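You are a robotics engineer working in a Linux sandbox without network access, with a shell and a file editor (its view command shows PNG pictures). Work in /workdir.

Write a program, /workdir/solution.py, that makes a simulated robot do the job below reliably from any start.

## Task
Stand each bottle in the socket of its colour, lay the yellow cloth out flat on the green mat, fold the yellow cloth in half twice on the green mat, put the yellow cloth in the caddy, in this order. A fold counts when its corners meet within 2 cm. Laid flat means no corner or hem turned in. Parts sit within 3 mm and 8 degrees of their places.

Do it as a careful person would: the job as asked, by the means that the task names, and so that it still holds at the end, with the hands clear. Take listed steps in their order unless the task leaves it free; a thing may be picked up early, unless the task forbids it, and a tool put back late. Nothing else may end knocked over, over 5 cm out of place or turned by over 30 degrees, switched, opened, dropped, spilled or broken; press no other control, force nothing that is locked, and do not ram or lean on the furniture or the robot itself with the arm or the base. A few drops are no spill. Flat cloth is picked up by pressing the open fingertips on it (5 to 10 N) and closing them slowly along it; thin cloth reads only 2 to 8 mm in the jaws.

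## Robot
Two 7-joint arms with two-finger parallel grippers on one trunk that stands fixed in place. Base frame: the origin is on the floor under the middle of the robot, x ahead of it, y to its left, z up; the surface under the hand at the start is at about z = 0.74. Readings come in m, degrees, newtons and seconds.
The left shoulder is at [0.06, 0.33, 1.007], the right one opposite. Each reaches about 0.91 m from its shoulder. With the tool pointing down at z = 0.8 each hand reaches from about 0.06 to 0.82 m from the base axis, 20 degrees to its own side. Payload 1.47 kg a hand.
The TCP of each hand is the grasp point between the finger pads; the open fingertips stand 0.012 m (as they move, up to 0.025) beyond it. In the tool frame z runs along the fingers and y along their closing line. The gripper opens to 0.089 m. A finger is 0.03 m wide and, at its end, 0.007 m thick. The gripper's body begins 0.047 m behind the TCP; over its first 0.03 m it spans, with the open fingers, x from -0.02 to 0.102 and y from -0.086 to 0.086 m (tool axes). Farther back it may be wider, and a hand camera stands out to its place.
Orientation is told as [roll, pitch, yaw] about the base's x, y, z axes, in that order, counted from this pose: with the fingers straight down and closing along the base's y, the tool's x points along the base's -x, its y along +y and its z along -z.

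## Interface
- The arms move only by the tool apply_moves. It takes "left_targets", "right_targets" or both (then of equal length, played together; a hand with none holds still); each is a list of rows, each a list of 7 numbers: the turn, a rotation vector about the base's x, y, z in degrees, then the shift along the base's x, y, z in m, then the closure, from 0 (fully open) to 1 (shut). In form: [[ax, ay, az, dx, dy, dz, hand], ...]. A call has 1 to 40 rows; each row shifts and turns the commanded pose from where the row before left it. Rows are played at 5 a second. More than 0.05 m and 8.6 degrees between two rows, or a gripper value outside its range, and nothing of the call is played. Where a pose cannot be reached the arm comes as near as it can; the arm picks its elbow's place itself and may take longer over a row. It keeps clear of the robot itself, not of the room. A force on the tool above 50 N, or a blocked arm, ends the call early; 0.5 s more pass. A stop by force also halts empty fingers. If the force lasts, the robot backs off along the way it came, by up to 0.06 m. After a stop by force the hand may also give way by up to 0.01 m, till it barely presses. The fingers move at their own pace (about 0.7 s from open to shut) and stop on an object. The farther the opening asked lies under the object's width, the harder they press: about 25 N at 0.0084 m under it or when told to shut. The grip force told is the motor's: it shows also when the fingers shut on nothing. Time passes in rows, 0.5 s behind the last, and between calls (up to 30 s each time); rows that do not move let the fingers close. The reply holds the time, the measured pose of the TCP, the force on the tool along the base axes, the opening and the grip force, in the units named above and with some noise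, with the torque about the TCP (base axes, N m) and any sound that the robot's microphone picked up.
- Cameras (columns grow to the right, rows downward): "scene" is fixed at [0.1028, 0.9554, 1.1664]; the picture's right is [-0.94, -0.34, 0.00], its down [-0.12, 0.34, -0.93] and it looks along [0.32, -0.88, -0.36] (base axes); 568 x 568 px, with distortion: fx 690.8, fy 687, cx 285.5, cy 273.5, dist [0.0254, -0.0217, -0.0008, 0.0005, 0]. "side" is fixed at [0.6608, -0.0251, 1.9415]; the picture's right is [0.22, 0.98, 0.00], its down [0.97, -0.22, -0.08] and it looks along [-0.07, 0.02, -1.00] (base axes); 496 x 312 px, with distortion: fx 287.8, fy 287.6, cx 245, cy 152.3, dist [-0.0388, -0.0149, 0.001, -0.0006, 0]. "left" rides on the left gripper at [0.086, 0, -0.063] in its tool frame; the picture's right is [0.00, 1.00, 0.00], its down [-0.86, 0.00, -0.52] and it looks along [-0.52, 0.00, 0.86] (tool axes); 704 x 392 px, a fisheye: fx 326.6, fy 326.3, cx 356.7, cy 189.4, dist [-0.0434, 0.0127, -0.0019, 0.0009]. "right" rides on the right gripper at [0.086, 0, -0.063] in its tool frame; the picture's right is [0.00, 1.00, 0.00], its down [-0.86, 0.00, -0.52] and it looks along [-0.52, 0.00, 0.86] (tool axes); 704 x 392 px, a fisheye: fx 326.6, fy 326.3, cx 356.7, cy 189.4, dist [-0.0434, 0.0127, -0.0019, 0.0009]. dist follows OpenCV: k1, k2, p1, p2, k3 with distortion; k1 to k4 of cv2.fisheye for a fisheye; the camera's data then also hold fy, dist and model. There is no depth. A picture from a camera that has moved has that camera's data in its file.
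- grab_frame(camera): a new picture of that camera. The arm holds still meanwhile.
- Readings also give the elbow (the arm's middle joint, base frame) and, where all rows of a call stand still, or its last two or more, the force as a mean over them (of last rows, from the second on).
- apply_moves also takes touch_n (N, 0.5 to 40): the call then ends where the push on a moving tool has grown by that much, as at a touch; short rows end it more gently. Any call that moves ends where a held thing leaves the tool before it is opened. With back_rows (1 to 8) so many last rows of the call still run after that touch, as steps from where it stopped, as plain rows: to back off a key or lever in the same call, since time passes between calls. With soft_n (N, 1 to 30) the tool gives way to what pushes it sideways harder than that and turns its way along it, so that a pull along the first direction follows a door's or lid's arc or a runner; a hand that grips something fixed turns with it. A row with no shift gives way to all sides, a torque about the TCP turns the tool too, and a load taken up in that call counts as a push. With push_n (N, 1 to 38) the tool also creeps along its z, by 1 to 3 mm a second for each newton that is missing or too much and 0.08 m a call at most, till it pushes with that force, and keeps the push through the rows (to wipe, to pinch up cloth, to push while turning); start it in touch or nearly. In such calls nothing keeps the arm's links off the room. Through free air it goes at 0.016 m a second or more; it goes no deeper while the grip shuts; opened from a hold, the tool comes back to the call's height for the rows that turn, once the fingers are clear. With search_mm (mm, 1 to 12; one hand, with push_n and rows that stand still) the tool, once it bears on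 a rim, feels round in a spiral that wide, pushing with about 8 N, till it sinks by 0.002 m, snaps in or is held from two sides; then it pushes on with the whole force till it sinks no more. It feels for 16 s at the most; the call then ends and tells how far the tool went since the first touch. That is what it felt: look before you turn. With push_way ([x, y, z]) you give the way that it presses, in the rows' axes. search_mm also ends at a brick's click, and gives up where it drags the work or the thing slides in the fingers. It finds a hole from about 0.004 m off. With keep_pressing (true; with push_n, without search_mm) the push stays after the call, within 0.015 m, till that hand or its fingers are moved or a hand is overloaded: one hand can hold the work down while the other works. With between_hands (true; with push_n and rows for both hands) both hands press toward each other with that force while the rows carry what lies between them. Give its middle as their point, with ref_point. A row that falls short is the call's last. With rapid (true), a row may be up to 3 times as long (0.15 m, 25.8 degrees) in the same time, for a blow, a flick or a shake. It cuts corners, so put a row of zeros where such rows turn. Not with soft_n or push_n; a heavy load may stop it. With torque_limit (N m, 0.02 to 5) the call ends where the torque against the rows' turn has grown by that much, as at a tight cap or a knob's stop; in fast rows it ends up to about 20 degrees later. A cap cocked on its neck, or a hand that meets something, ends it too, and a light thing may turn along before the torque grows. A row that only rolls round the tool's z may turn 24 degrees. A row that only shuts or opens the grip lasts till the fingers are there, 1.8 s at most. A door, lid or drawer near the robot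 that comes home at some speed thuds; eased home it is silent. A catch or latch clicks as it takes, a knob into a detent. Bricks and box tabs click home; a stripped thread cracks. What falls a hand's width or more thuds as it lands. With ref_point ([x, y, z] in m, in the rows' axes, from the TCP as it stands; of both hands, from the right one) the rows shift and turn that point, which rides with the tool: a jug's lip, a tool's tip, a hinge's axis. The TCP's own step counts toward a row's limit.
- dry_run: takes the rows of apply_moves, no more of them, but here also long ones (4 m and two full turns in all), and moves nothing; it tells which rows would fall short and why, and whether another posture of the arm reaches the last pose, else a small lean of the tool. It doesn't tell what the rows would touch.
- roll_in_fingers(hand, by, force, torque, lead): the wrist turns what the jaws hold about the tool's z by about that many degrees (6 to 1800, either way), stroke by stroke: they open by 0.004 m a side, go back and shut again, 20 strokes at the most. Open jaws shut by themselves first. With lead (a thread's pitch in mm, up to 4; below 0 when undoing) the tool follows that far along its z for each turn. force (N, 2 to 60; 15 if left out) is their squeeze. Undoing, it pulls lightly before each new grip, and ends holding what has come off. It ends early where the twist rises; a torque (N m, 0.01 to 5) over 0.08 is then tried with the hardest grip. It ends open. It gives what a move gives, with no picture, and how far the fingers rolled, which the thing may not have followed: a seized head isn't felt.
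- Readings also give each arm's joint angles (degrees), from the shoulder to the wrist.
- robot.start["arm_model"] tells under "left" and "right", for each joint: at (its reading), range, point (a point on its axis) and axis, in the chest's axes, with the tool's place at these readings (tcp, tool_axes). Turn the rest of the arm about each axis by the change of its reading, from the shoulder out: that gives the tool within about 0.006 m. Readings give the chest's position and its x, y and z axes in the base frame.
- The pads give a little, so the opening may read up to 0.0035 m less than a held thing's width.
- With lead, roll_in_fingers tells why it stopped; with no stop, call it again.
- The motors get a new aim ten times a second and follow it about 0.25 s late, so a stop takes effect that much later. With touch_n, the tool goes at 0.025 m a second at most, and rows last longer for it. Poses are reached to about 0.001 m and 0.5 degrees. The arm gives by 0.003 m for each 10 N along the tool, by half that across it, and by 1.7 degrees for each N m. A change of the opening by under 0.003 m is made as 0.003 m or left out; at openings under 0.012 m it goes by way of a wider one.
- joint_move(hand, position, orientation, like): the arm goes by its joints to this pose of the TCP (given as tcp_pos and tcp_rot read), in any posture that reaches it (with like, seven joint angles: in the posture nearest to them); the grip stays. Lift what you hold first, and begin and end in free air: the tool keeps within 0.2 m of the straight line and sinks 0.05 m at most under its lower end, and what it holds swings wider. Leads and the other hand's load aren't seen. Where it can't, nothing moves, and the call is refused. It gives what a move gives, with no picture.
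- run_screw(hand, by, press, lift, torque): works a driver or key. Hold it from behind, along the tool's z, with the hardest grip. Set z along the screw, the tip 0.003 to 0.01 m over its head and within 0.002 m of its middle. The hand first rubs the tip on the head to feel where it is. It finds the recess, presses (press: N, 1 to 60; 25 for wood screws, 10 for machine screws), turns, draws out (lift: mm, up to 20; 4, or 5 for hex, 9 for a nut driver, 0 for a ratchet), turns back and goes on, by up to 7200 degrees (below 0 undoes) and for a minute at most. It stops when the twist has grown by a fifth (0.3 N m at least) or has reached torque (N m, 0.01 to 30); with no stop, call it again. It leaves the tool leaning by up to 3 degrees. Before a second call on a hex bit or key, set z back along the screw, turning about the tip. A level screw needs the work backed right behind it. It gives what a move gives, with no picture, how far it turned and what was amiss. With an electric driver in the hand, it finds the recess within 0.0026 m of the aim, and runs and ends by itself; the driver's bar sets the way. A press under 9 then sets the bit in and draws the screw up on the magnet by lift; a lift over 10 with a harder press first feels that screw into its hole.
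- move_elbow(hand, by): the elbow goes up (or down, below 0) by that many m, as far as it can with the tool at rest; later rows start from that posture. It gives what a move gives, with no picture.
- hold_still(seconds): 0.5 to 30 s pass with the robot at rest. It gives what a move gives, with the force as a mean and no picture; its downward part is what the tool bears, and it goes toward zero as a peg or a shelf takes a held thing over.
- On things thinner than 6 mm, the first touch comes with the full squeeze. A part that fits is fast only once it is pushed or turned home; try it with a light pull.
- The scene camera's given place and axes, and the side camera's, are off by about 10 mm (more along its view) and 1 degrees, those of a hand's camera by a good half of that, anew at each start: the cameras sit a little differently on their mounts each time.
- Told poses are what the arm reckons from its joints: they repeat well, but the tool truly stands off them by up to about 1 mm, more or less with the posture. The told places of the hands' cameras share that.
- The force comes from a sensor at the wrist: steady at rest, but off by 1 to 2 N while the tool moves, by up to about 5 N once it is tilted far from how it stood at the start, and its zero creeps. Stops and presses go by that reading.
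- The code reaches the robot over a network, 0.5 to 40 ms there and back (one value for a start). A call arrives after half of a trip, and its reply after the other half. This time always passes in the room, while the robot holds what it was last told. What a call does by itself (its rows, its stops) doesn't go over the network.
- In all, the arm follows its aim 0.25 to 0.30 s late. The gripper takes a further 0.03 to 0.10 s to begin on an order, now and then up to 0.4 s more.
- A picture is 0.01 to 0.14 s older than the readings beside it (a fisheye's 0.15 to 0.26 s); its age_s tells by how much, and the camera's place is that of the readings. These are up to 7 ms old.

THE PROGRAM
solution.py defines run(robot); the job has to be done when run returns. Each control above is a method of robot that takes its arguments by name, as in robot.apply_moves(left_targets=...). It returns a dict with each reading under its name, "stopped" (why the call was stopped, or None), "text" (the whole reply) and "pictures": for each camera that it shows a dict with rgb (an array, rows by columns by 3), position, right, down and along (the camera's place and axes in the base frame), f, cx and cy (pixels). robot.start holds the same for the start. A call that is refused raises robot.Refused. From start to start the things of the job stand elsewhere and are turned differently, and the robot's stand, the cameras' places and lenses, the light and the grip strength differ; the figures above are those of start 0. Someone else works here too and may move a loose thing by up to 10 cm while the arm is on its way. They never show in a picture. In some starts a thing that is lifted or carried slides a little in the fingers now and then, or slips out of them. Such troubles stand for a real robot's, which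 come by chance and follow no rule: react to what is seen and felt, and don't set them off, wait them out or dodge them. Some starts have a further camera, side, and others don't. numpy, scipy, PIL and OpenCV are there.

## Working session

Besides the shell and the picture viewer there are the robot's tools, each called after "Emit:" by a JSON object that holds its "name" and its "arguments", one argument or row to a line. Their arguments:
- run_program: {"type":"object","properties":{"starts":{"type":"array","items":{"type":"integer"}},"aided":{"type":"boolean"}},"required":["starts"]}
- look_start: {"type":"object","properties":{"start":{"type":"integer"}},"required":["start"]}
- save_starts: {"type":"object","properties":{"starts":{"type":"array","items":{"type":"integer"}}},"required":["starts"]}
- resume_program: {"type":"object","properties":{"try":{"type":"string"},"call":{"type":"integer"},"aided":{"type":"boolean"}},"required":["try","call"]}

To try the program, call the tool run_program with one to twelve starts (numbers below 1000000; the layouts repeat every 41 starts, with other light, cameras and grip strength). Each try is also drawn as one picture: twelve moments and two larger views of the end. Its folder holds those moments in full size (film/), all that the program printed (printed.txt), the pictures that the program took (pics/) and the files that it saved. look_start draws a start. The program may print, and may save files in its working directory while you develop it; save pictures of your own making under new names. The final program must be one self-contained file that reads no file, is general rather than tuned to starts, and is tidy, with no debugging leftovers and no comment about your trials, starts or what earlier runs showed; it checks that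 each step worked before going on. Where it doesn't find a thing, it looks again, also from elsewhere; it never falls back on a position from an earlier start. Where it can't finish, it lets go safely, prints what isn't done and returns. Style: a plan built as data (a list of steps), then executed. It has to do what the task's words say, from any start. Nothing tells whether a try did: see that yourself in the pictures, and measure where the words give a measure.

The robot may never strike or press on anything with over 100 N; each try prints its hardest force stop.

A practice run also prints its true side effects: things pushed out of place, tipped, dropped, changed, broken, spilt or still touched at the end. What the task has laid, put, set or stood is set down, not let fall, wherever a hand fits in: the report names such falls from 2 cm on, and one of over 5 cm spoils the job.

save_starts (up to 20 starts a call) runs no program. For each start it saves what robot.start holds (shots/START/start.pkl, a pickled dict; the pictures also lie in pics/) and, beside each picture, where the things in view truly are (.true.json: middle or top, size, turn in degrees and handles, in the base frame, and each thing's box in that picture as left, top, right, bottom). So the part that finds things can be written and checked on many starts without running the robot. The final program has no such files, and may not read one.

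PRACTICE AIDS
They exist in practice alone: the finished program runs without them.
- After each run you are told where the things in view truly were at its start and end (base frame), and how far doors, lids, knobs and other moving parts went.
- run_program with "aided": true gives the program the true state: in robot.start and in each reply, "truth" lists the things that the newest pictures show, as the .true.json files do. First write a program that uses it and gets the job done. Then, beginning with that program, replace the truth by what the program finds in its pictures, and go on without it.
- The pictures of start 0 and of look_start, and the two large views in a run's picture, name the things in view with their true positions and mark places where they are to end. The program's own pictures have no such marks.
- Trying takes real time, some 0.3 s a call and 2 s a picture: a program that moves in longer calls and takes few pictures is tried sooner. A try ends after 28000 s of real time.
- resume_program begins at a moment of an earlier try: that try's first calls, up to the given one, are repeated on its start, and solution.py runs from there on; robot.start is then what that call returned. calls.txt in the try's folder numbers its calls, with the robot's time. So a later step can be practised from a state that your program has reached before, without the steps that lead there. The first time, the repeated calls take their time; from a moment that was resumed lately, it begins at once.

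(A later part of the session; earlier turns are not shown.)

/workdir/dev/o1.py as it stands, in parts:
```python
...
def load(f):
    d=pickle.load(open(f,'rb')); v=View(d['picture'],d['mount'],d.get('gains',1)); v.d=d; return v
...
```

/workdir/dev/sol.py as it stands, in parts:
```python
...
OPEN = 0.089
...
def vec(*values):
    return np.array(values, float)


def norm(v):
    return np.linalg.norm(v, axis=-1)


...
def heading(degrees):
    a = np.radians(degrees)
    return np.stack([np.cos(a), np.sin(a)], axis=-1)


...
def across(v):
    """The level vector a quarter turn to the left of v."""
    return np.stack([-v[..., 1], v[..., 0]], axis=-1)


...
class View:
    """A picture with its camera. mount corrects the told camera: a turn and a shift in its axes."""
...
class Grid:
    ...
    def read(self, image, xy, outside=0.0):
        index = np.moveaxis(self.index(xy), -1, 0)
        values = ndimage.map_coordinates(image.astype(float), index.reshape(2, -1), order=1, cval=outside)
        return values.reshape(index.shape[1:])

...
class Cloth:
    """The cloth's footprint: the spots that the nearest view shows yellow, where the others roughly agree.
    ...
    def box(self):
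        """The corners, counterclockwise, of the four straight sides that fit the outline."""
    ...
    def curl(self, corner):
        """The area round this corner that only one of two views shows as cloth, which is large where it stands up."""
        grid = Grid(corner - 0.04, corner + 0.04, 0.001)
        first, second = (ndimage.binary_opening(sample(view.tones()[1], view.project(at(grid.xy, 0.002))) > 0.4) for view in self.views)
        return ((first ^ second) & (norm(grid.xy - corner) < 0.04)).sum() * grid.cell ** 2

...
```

```bash
cd /workdir/runs; grep -B7 -A3 "TROUBLE fold_second" 163_start304/log.txt 163_start297/log.txt -h | cut -c1-330; echo; grep -B22 -A8 "TROUBLE stow" 163_start299/log.txt | cut -c1-330
```

```text
   . tuck left [-84.0, -26.0, -6.0, 167.0, 50.0, 74.0, -51.0] [-162.0, -61.0, 65.0, 162.0, 72.0, 124.0, -74.0] [[0.31, 0.3, 1.17], [0.36, 0.32, 1.09]] t580.7 r3 
   . n2 t582.3 r1 l[0.2522, 0.4984, 0.8162] y249 l[52.0, -21.0] F[-0.8, 0.0, 0.7] g73.7 b[0.32 1.27] p[0.33 1.09] 
   . n23 t588.2 r5 l[0.2888, 0.4838, 0.7242] y249 l[52.0, -20.0] F[-1.1, 0.1, 0.5] g73.7 b[0.46 1.29] p[0.46 1.29] 
   . n15 t592.1 r9 l[0.2745, 0.4896, 0.7634] y249 l[52.0, -20.0] F[-0.7, -0.1, 0.2] g40.2 b[0.38 1.3 ] p[0.39 1.31] 
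   . n6 t593.9 r5 l[0.2793, 0.4876, 0.7546] y249 l[53.0, -20.0] F[-0.9, 0.0, 0.5] g16.0 b[0.4 1.3] p[0.4 1.3] 
   . n1 t594.8 r2 l[0.2793, 0.4876, 0.7546] y249 l[53.0, -20.0] F[-0.8, -0.1, 0.4] g2.3 b[0.4 1.3] p[0.4 1.3] 
   . n35 t595.8 r3 l[0.2812, 0.4879, 0.7607] y249 l[51.0, -21.0] F[-1.2, 0.2, 0.2] g2.3 b[0.38 1.3 ] p[0.13 0.95]  stopped in row 3 (left hand): the arm was blocked (arm near the robot's body); the commanded pose is now the measured one
# TROUBLE fold_second stopped in row 3 (left hand): the arm was blocked (arm near the robot' t595
Trouble at 'fold the cloth in half again': stopped in row 3 (left hand): the arm was blocked (arm near the robot's body); the commanded pose is now the measured one
   . n2 t597.0 r3 l[0.2807, 0.4889, 0.7607] y249 l[51.0, -21.0] F[-1.0, 0.0, 0.3] g22.2 b[0.38 1.3 ] p[0.38 1.3 ] 
   . tuck left [-138.0, 6.0, 60.0, 165.0, 70.0, 53.0, -73.0] [-41.0, 4.0, -36.0, 165.0, 74.0, 60.0, -75.0] [[0.09, 0.39, 1.3], [0.18, 0.37, 1.29]] t599.8 r7 
--
   . n15 t643.8 r6 l[0.2832, 0.4844, 0.7475] y249 l[52.0, -20.0] F[-6.4, -0.3, 2.5] g58.9 b[0.41 1.3 ] p[0.39 1.31] TOUCH
   . n15 t644.6 r2 l[0.2801, 0.486, 0.7462] y250 l[52.0, -19.0] F[-8.9, -0.9, 1.0] g49.1 b[0.41 1.3 ] p[0.46 1.29] TOUCH
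   . n8 t646.2 r4 l[0.28, 0.4862, 0.7536] y249 l[53.0, -20.0] F[-6.1, -1.4, 2.6] g51.5 b[0.41 1.31] p[0.39 1.3 ] TOUCH
   . n15 t647.1 r2 l[0.2792, 0.4872, 0.7525] y249 l[53.0, -20.0] F[-2.6, 0.6, 0.6] g48.4 b[0.41 1.31] p[0.46 1.29] TOUCH
   . n7 t649.1 r5 l[0.2691, 0.4908, 0.7627] y249 l[53.0, -20.0] F[-0.8, 0.1, 0.2] g39.8 b[0.39 1.3 ] p[0.39 1.3 ] 
   . n7 t650.3 r3 l[0.2757, 0.4878, 0.7628] y249 l[53.0, -20.0] F[-1.2, -0.2, 0.3] g39.8 b[0.39 1.3 ] p[0.4  1.31]  stopped in row 4 (left hand): the arm was blocked (arm near the robot's body); the commanded pose is now the measured one
   . n15 t653.9 r8 l[0.2526, 0.4965, 0.8756] y249 l[52.0, -20.0] F[-0.9, 0.0, 0.3] g74.1 b[0.27 1.23] p[0.27 1.23] 
# TROUBLE fold_second stopped in row 4 (left hand): the arm was blocked (arm near the robot' t658
Trouble at 'fold the cloth in half again': stopped in row 4 (left hand): the arm was blocked (arm near the robot's body); the commanded pose is now the measured one
   . n6 t660.6 r2 l[0.3712, 0.5047, 1.0121] y180 l[9.0, -0.0] F[-0.7, -0.2, 0.3] g50.3 b[0.38 1.28] p[0.39 1.28] r[0.3174, -0.1007, 1.0246] y-180 l[9.0, -0.0] F[0.1, 0.8, 0.1] g58.9 b[-0.36  1.29] p[-0.36  1.29] 
   . n6 t662.7 r2 l[0.3828, 0.549, 1.0444] y180 l[18.0, 0.0] F[-0.8, -0.2, 0.1] g26.1 b[0.4  1.26] p[0.39 1.26] r[0.3644, 0.1199, 1.048] y-180 l[18.0, -0.0] F[0.0, 1.0, 0.1] g28.5 b[-0.25  1.31] p[-0.26  1.31] 
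--
   . n4 t645.2 r1 l[0.3606, 0.4599, 0.9805] y180 l[-0.0, -0.0] F[0.0, -0.4, 0.5] g88.3 b[0.43 1.27] p[0.43 1.27] 
   . tuck left [-85.0, -26.0, -7.0, 167.0, 50.0, 74.0, -51.0] [-167.0, -68.0, 67.0, 161.0, 73.0, 131.0, -77.0] [[0.33, 0.32, 1.13], [0.37, 0.34, 1.05]] t651.2 r4 
   . n2 t653.0 r2 l[0.2488, 0.5012, 0.8166] y249 l[53.0, -20.0] F[0.0, -0.8, -0.3] g73.6 b[0.33 1.27] p[0.35 1.05] 
   . n23 t658.8 r5 l[0.2866, 0.4872, 0.7246] y249 l[52.0, -20.0] F[-0.2, -0.9, -0.5] g73.6 b[0.46 1.29] p[0.46 1.29] 
   . n15 t662.4 r7 l[0.2701, 0.4935, 0.7627] y250 l[52.0, -20.0] F[0.0, -0.8, -0.2] g40.0 b[0.39 1.3 ] p[0.39 1.31] 
   . n6 t663.5 r3 l[0.2782, 0.491, 0.7634] y250 l[52.0, -20.0] F[0.0, -0.7, -0.3] g31.9 b[0.38 1.3 ] p[0.4 1.3]  stopped in row 4 (left hand): the arm was blocked (arm near the robot's body); the commanded pose is now the measured one
   . n16 t667.2 r8 l[0.2492, 0.5004, 0.8757] y249 l[52.0, -20.0] F[0.0, -0.7, -0.4] g73.6 b[0.28 1.23] p[0.28 1.23] 
# TROUBLE fold_second stopped in row 4 (left hand): the arm was blocked (arm near the robot' t671
Trouble at 'fold the cloth in half again': stopped in row 4 (left hand): the arm was blocked (arm near the robot's body); the commanded pose is now the measured one
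   . n6 t673.9 r2 l[0.3725, 0.504, 1.0125] y180 l[9.0, -0.0] F[-0.5, -0.6, 0.0] g50.4 b[0.38 1.28] p[0.39 1.28] r[0.317, -0.1, 1.0234] y-180 l[9.0, 0.0] F[-0.6, -0.6, -0.7] g59.2 b[-0.36  1.29] p[-0.36  1.29] 
   . n6 t675.6 r1 l[0.3838, 0.5476, 1.0442] y180 l[18.0, 0.0] F[-0.1, -0.6, 0.1] g25.6 b[0.4  1.26] p[0.39 1.27] r[0.3662, 0.1193, 1.0479] y-180 l[17.0, -0.0] F[-0.3, -1.0, -1.1] g28.8 b[-0.26  1.31] p[-0.27  1.31] 

   . n3 t629.3 r2 l[0.3495, 0.4549, 1.0355] y174 l[21.0, -2.0] F[0.1, 0.3, 0.3] g28.3 b[0.46 1.18] p[0.46 1.18] 
   . n3 t631.5 r2 l[0.3693, 0.3417, 1.0112] y168 l[21.0, -4.0] F[0.4, 0.0, 0.1] g43.7 b[0.47 1.2 ] p[0.47 1.2 ] 
   . tuck left [-134.0, 69.0, 146.0, 151.0, -38.0, 74.0, 20.0] [-114.0, 83.0, 142.0, 149.0, -52.0, 90.0, 33.0] [[-0.02, 0.61, 1.08], [-0.09, 0.57, 1.14]] t632.9 r2 
   . n3 t634.0 r2 l[0.3884, 0.2289, 0.9871] y162 l[20.0, -6.0] F[0.7, 0.1, -0.1] g58.8 b[0.56 1.21] p[0.56 1.2 ] 
   . n3 t635.4 r1 l[0.408, 0.1152, 0.9634] y156 l[19.0, -9.0] F[0.4, 0.1, 0.1] g73.9 b[0.5  1.27] p[0.5  1.27] 
   . n5 t636.9 r1 l[0.4276, 0.001, 0.9398] y150 l[19.0, -11.0] F[0.2, 0.2, 0.0] g88.8 b[0.39 1.31] p[0.39 1.31] 
   . n12 t639.9 r4 l[0.4294, -0.0001, 0.9388] y220 l[17.0, 14.0] F[0.2, -0.1, 0.1] g88.8 b[0.25 1.31] p[0.25 1.31] 
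   caddy (array([ 0.4066, -0.0951, 93.4201]), 340) 2
   . tuck left [-12.0, 15.0, 70.0, 112.0, -38.0, 71.0, 112.0] [56.0, 5.0, -5.0, 114.0, -24.0, 64.0, 103.0] [[0.11, 0.27, 1.29], [0.03, 0.21, 1.29]] t643.1 r2 
   . n12 t646.8 r3 l[0.3604, 0.4596, 0.9799] y180 l[0.0, -0.0] F[0.2, 0.1, 0.0] g88.8 b[0.41 1.28] p[0.4  1.28] 
   . n2 t652.1 r1 l[0.2464, 0.5177, 0.8152] y235 l[46.0, -32.0] F[0.3, 0.2, 0.2] g73.7 b[0.38 1.3 ] p[0.38 1.3 ] 
   . n22 t657.9 r4 l[0.2813, 0.4941, 0.7252] y235 l[45.0, -32.0] F[0.4, -0.1, 0.1] g73.7 b[0.44 1.27] p[0.45 1.27] 
   . n15 t661.4 r9 l[0.2656, 0.5045, 0.7637] y235 l[46.0, -32.0] F[0.2, -0.1, 0.0] g39.6 b[0.41 1.29] p[0.42 1.28] 
   . n6 t663.2 r5 l[0.2689, 0.5029, 0.7542] y235 l[46.0, -32.0] F[0.1, -0.1, 0.1] g14.4 b[0.43 1.28] p[0.42 1.28] 
   . n1 t664.5 r4 l[0.2689, 0.5029, 0.7542] y235 l[46.0, -33.0] F[0.3, -0.2, 0.4] g4.8 b[0.43 1.28] p[0.43 1.28] 
# shut 4.8
   . n36 t672.3 r29 l[0.3913, 0.3919, 1.1001] y235 l[-0.0, 0.0] F[0.2, 0.1, -0.3] g4.8 b[0.12 1.24] p[0.12 1.24] 
   . tuck left [-66.0, -36.0, 37.0, 115.0, 20.0, 95.0, 22.0] [37.0, -33.0, -33.0, 115.0, -17.0, 94.0, 63.0] [[-0.02, 0.43, 1.28], [-0.03, 0.34, 1.3]] t675.3 r11 
   . n13 t678.5 r12 l[0.4759, -0.0175, 1.0848] y138 l[-0.0, 0.0] F[0.3, 0.2, 0.3] g4.8 b[0.15 1.26] p[0.15 1.26] 
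   . tuck left [62.0, 16.0, -27.0, 75.0, 7.0, 91.0, -6.0] [5.0, 19.0, 46.0, 75.0, -13.0, 92.0, 7.0] [[0.19, 0.28, 1.27], [0.12, 0.22, 1.29]] t680.8 r8 
   . n4 t682.2 r4 l[0.4753, -0.0173, 1.084] y138 l[0.0, 0.0] F[0.2, 0.1, -0.4] g4.8 b[0.22 1.29] p[0.22 1.29] 
   . n31 t688.0 r25 l[0.3799, -0.1245, 0.8091] y139 l[16.0, 19.0] F[0.3, 0.1, -0.2] g4.8 b[0.14 1.24] p[0.09 1.2 ]  left hand out of reach, approached as far as the arm can: row 26 (row 26: the arm would meet the other arm; short by 0.009 m and 1.0 degrees)
# TROUBLE stow an arm fell short of its way t688
Trouble at 'put the cloth in the caddy': an arm fell short of its way
   . n42 t697.6 r45 l[0.5927, 0.3319, 0.7656] y139 l[0.0, 0.0] F[0.0, 0.5, 0.2] g4.8 b[0.25 1.25] p[0.26 1.25] 
   . n2 t698.8 r3 l[0.5917, 0.3322, 0.7655] y139 l[0.0, 0.0] F[0.3, 0.1, 0.0] g29.5 b[0.25 1.25] p[0.25 1.25] 
   . tuck left [-8.0, 26.0, 8.0, 114.0, -6.0, 40.0, -38.0] [-27.0, 29.0, 29.0, 113.0, -21.0, 42.0, -27.0] [[0.23, 0.39, 1.24], [0.24, 0.3, 1.26]] t700.0 r4 
   . n4 t701.5 r3 l[0.5913, 0.3319, 0.9058] y139 l[0.0, 0.0] F[0.2, 0.0, 0.1] g30.0 b[0.27 1.29] p[0.27 1.29] 
   . tuck left [-30.0, 16.0, 33.0, 106.0, -10.0, 61.0, -34.0] [-54.0, 25.0, 63.0, 105.0, -26.0, 64.0, -24.0] [[0.18, 0.42, 1.26], [0.18, 0.33, 1.3]] t702.8 r1 
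   . n1 t703.6 r1 l[0.5906, 0.3319, 0.9411] y139 l[0.0, 0.0] F[0.2, 0.3, 0.1] g29.5 b[0.32 1.3 ] p[0.33 1.3 ] 
   . tuck left [-55.0, 23.0, 64.0, 102.0, -22.0, 69.0, -26.0] [-64.0, 50.0, 90.0, 99.0, -50.0, 84.0, -8.0] [[0.2, 0.51, 1.2], [0.18, 0.45, 1.27]] t705.1 r2 
```

```bash
cd /workdir/dev; cat > cv.py <<'E'
import glob,re,pickle,sys,numpy as np
from sol import *
for r in sorted(glob.glob('/workdir/runs/163_start*')+glob.glob('/workdir/runs/161_start*')):
    L=[l for l in open(r+'/log.txt') if l.startswith('# look')]
    for j,(a,b) in enumerate(zip(L,L[1:])):
        if not(' fold_first' in b and ' fold_first' not in a): continue
        def K(l):
            n=int(re.match(r'# look (\d+)',l)[1]); d=pickle.load(open(r+'/v%03d.pkl'%n,'rb'))
            return np.array([x for x in d['truth'] if x['name']=='yellow cloth'][0]['own_corners'])
        n=int(re.match(r'# look (\d+)',a)[1]); ds=[pickle.load(open(r+'/v%03d.pkl'%k,'rb')) for k in (n-1,n)]
        V=[View(d['picture'],d['mount'],d['gains']) for d in ds]; c=Cloth(V,(vec(0.3,-0.2),vec(0.8,0.4))); box=c.box()
        k=K(a); k1=K(b); o=[]; idx=[]
        for nm,d in (('FL',(1,1)),('FR',(1,-1)),('NL',(-1,1)),('NR',(-1,-1))):
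            q=box[np.argmax(box@d)]; i=np.argmin(norm(k[:,:2]-q)); idx.append(i)
            o.append('%s z%2d in%2d f%2d cu%3d'%(nm,1000*(k[i,2]-.74),1000*norm(k[i,:2]-q),1000*norm(c.outline-q).min(),1e6*c.curl(q)))
        f=lambda i,j:'%3d,%3d z%d/%d'%(*1000*(k1[i]-k1[j])[:2],1000*(k1[i,2]-.74),1000*(k1[j,2]-.74))
        D=next((re.search(r' D(\d+)',l)[1] for l in L[j:] if 'fold_second' in l and ' D' in l),'-')
        print(r[-3:],'OE' if 'lay90' in b else 'TR',' | '.join(o),'|| L',f(idx[0],idx[2]),'R',f(idx[1],idx[3]),'D',D,flush=True)
E
python3 cv.py
```

```text
205 TR FL z 8 in 1 f 0 cu173 | FR z16 in 7 f 5 cu240 | NL z 1 in 4 f 6 cu446 | NR z 1 in 2 f 2 cu589 || L   5,  0 z20/13 R  -5,  7 z20/2 D 12
210 TR FL z18 in 7 f 5 cu266 | FR z 3 in 2 f 3 cu 84 | NL z 1 in 4 f 1 cu802 | NR z 3 in 0 f 1 cu1140 || L -13,-22 z25/1 R   2, -4 z3/1 D 31
214 TR FL z 9 in12 f11 cu307 | FR z 7 in 3 f 3 cu 89 | NL z 4 in 2 f 3 cu468 | NR z 1 in 2 f 5 cu853 || L  -4,-10 z9/8 R   1,  3 z20/15 D -
216 TR FL z 1 in 2 f 0 cu 77 | FR z 1 in 7 f 8 cu 82 | NL z 1 in 1 f 4 cu439 | NR z 1 in 3 f 0 cu939 || L   5,  3 z2/1 R  -3,  4 z3/1 D 10
218 TR FL z18 in16 f12 cu146 | FR z 1 in 1 f 2 cu 79 | NL z 1 in 3 f 4 cu399 | NR z 1 in 2 f 4 cu1068 || L  -5,-12 z20/1 R  15,  3 z1/8 D -
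221 TR FL z17 in15 f10 cu208 | FR z11 in 3 f 3 cu183 | NL z 1 in 0 f 2 cu192 | NR z 4 in 3 f 4 cu852 || L  -7,-14 z19/1 R   6, -2 z13/1 D 30
224 TR FL z 1 in 1 f 1 cu 75 | FR z 2 in 2 f 4 cu 49 | NL z 9 in 4 f 1 cu687 | NR z 2 in 2 f 0 cu799 || L   5,  2 z2/1 R   2,  3 z4/1 D -
225 TR FL z 2 in 2 f 0 cu 65 | FR z19 in14 f11 cu306 | NL z 1 in 3 f 7 cu1010 | NR z 1 in 3 f 5 cu566 || L   3,  2 z9/6 R  -6, 10 z22/6 D -
227 TR FL z22 in13 f10 cu390 | FR z 2 in 2 f 1 cu 56 | NL z 1 in 1 f 1 cu238 | NR z 3 in 3 f 4 cu852 || L  -2,-15 z22/1 R   5, -6 z4/1 D 12
232 TR FL z 6 in 6 f 2 cu126 | FR z 6 in 3 f 4 cu187 | NL z21 in 6 f 2 cu1130 | NR z 1 in 3 f 1 cu988 || L  34, 31 z4/1 R  -1, -1 z7/2 D -
239 TR FL z10 in15 f 9 cu 54 | FR z13 in10 f 7 cu122 | NL z 4 in 3 f 5 cu1214 | NR z 1 in 0 f 3 cu155 || L  18, -4 z11/1 R  -3,  6 z14/2 D -
288 TR FL z 1 in 2 f 1 cu 58 | FR z 3 in 8 f 9 cu137 | NL z 1 in 2 f 5 cu314 | NR z 3 in 2 f 1 cu602 || L   6,  1 z1/1 R  -7,  6 z6/1 D 20
289 OE FL z17 in 8 f 7 cu250 | FR z 1 in 1 f 2 cu 59 | NL z 7 in 2 f 2 cu136 | NR z15 in 9 f 0 cu1238 || L  -3, -3 z1/10 R  -2, -7 z1/15 D 25
293 TR FL z10 in15 f11 cu 97 | FR z 4 in 9 f 4 cu276 | NL z 9 in 4 f 1 cu737 | NR z 1 in 5 f 5 cu 82 || L  -3,-17 z13/1 R  -5, -3 z4/1 D 36
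294 TR FL z 7 in 1 f 2 cu129 | FR z 1 in 1 f 1 cu 20 | NL z 3 in 0 f 4 cu674 | NR z 3 in 1 f 1 cu691 || L   2, -3 z13/3 R   3, -4 z2/1 D 18
297 TR FL z13 in17 f11 cu 93 | FR z12 in 4 f 2 cu210 | NL z11 in 0 f 1 cu529 | NR z 1 in 1 f 4 cu256 || L -21, -9 z15/3 R   4,  6 z12/2 D 31
299 OE FL z19 in 7 f 6 cu359 | FR z 2 in 2 f 1 cu 77 | NL z 1 in 1 f 0 cu309 | NR z 3 in 1 f 2 cu1117 || L   1, -1 z1/2 R  -3, -3 z1/5 D 14
301 OE FL z 7 in 3 f 5 cu245 | FR z 5 in 3 f 0 cu140 | NL z11 in 4 f 1 cu643 | NR z 1 in 2 f 4 cu1233 || L  -2, -5 z8/13 R  -1, -2 z1/5 D 14
302 TR FL z 1 in 2 f 0 cu122 | FR z 1 in 0 f 2 cu104 | NL z19 in24 f10 cu593 | NR z 1 in 0 f 4 cu647 || L  20, 19 z10/1 R   4,  2 z3/3 D 50
304 TR FL z 4 in 2 f 0 cu151 | FR z12 in 0 f 1 cu281 | NL z 1 in 1 f 3 cu834 | NR z 1 in 1 f 1 cu530 || L   4,  1 z6/1 R   2,  0 z12/4 D 15
317 OE FL z 1 in 4 f 5 cu226 | FR z 1 in 4 f 5 cu113 | NL z 1 in 1 f 5 cu993 | NR z 2 in 1 f 1 cu923 || L  -2,  0 z4/5 R   0,  2 z1/6 D 12
332 OE FL z 1 in 8 f 7 cu235 | FR z 1 in 7 f 9 cu 93 | NL z 5 in 7 f 4 cu200 | NR z 1 in 3 f 1 cu446 || L  -1,  1 z9/10 R   2,  5 z1/2 D 12
336 OE FL z12 in 4 f 3 cu157 | FR z 6 in 5 f 6 cu 54 | NL z 1 in 2 f 4 cu572 | NR z 1 in 2 f 3 cu909 || L  -1,  1 z2/4 R  -2,  2 z1/2 D 21
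336 TR FL z 3 in 2 f 1 cu 94 | FR z12 in 6 f 5 cu134 | NL z 8 in 7 f 4 cu1179 | NR z 7 in 4 f 0 cu272 || L   3, -3 z8/1 R  -3, -6 z15/10 D -
```

```bash
cd /workdir/dev; cat > dv.py <<'E'
import glob,re,pickle,sys,numpy as np
from sol import *
for r in sorted(glob.glob('/workdir/runs/163_start*')):
    L=open(r+'/log.txt').read().split('\n'); last=None
    for j,l in enumerate(L):
        if l.startswith('# look'): last=l
        if l.startswith('# shut'):
            n=int(re.match(r'# look (\d+)',last)[1]); d=pickle.load(open(r+'/v%03d.pkl'%n,'rb'))
            k=np.array([x for x in d['truth'] if x['name']=='yellow cloth'][0]['own_corners']); m=[x for x in d['truth'] if x['name']=='green mat'][0]
            e=(m.get('top') or m.get('middle'))[0]-0.29
            tip=np.array(eval(re.search(r'l(\[[^\]]*\])',L[j-3])[1])); w=heading(-35)
            low=tip[:2]-0.02*np.cos(np.radians(56))*w-0.013*(0.04/OPEN)**2*np.sin(np.radians(56))*w+0.002*w; lead=low+0.015*across(w)
            print(r[-3:],l,'lead x%.1f'%(1000*(lead[0]-e)),re.findall(r'oh\d+',last),' '.join('(%d %d %d)'%tuple(1000*(q-(e,lead[1],.74))) for q in k))
E
python3 dv.py; grep -A12 "# shut" ../runs/163_start336/log.txt | cut -c1-200; ls ../runs/163_start336/pics | sed -n 50,56p; python3 - <<'E'
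import pickle,numpy as np
from PIL import Image
ims=[pickle.load(open('/workdir/runs/163_start%s/v%03d.pkl'%a,'rb'))['picture']['rgb'] for a in (('336',51),('336',52),('301',47),('289',45))]
Image.fromarray(np.vstack([np.hstack(ims[:2]),np.hstack(ims[2:])])).save('/tmp/a.png')
E
```

```text
288 # shut 4.4 lead x-4.9 [] (-18 1 -24) (-25 -3 2) (-27 2 1) (-20 -3 -13)
289 # shut 3.7 lead x-7.3 [] (-25 5 -16) (-5 -5 -30) (-31 -9 -14) (-25 -4 -17)
293 # shut 3.6 lead x-4.7 [] (-20 0 -6) (-12 -15 -1) (-30 -17 5) (-18 -3 -12)
294 # shut 4.3 lead x-4.2 [] (-20 0 6) (-22 0 2) (-25 4 -13) (-22 1 -15)
297 # shut 5.6 lead x-4.5 [] (-24 0 -22) (-6 -3 0) (-33 -6 7) (-17 4 -25)
299 # shut 4.8 lead x-5.1 [] (-24 -1 -18) (-20 0 -6) (-24 0 2) (-13 -8 -26)
301 # shut 3.6 lead x-4.1 [] (-25 -1 8) (-13 -8 -25) (-30 -4 -6) (-23 -1 -1)
302 # shut 5.9 lead x-7.4 ['oh6'] (-27 -4 -7) (-23 -25 5) (-15 1 -27) (-15 -1 -28)
304 # shut 4.3 lead x-6.8 ['oh6'] (-23 -7 -27) (-35 -10 -18) (-29 2 -6) (-34 -5 -5)
317 # shut 4.3 lead x-6.0 [] (-25 0 -7) (-23 -1 -8) (-21 -1 -16) (-26 -11 -3)
332 # shut 4.3 lead x-4.3 [] (-26 0 -5) (-23 -3 -7) (-23 -2 -10) (-25 -12 -4)
336 # shut 4.8 lead x-5.9 [] (-27 -3 2) (-27 2 1) (-24 0 -16) (-12 -2 -28)
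# shut 4.8
   . n36 t713.3 r29 l[0.4348, 0.3936, 1.1] y235 l[-0.0, -0.0] F[-0.2, 0.6, -0.7] g4.3 b[0.3  1.31] p[0.3  1.31] 
   . n16 t717.9 r16 l[0.7101, -0.1665, 1.0838] y225 l[32.0, -24.0] F[-0.1, 0.0, -0.6] g4.3 b[0.09 1.16] p[0.09 1.16] 
   . tuck left [46.0, 45.0, -18.0, 49.0, 17.0, 49.0, 76.0] [24.0, 47.0, 29.0, 48.0, -28.0, 50.0, 93.0] [[0.27, 0.21, 1.18], [0.21, 0.14, 1.21]] t720.6 r9 
   . n4 t722.0 r4 l[0.7093, -0.1672, 1.0835] y225 l[32.0, -24.0] F[0.0, 0.1, -0.5] g4.3 b[0.15 1.21] p[0.15 1.21] 
   . n31 t728.8 r25 l[0.5781, -0.0365, 0.7582] y225 l[0.0, -0.0] F[0.9, -1.5, 2.1] g4.3 b[0.17 1.2 ] p[0.17 1.2 ] 
   . n2 t729.8 r4 l[0.5838, -0.0428, 0.7559] y225 l[0.0, -0.0] F[-0.1, 0.5, -0.6] g19.6 b[0.16 1.19] p[0.16 1.19] 
   . n12 t732.8 r6 l[0.5841, -0.0429, 0.885] y225 l[0.0, -0.0] F[-0.1, 0.6, -0.6] g19.6 b[0.18 1.23] p[0.18 1.23] 
   . n2 t734.0 r1 l[0.5845, -0.0431, 0.9402] y225 l[0.0, -0.0] F[-0.1, 0.3, -0.4] g19.6 b[0.17 1.24] p[0.18 1.24] 
   . n6 t736.6 r2 l[0.5885, 0.0657, 1.0201] y195 l[14.0, 0.0] F[-0.1, 0.4, -0.4] g16.3 b[0.22 1.3 ] p[0.23 1.3 ] r[0.483, -0.2543, 1.0396] y-180 l[14.0, 0.0] F[-0.6, -0.6, 0.3] g39.1 b[-0.38  1.31] p[
   . n5 t738.2 r1 l[0.59, 0.1204, 1.0603] y180 l[22.0, 0.0] F[-0.1, 0.5, -0.3] g13.7 b[0.22 1.3 ] p[0.22 1.3 ] r[0.5897, -0.2208, 1.0597] y-180 l[22.0, 0.0] F[-0.6, -0.4, 0.2] g13.9 b[-0.4   1.31] p[-
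# look 52 stow A0.23 box 122 156 156 168 f14 s12 c17 |0.23 z 35 38 32 11 D27 -1,-9 4,0 -5,7 2,2 t738
== flatten call? 738.2
171_right.png
175_right.json
175_right.png
177_left.json
177_left.png
178_right.json
178_right.png
```

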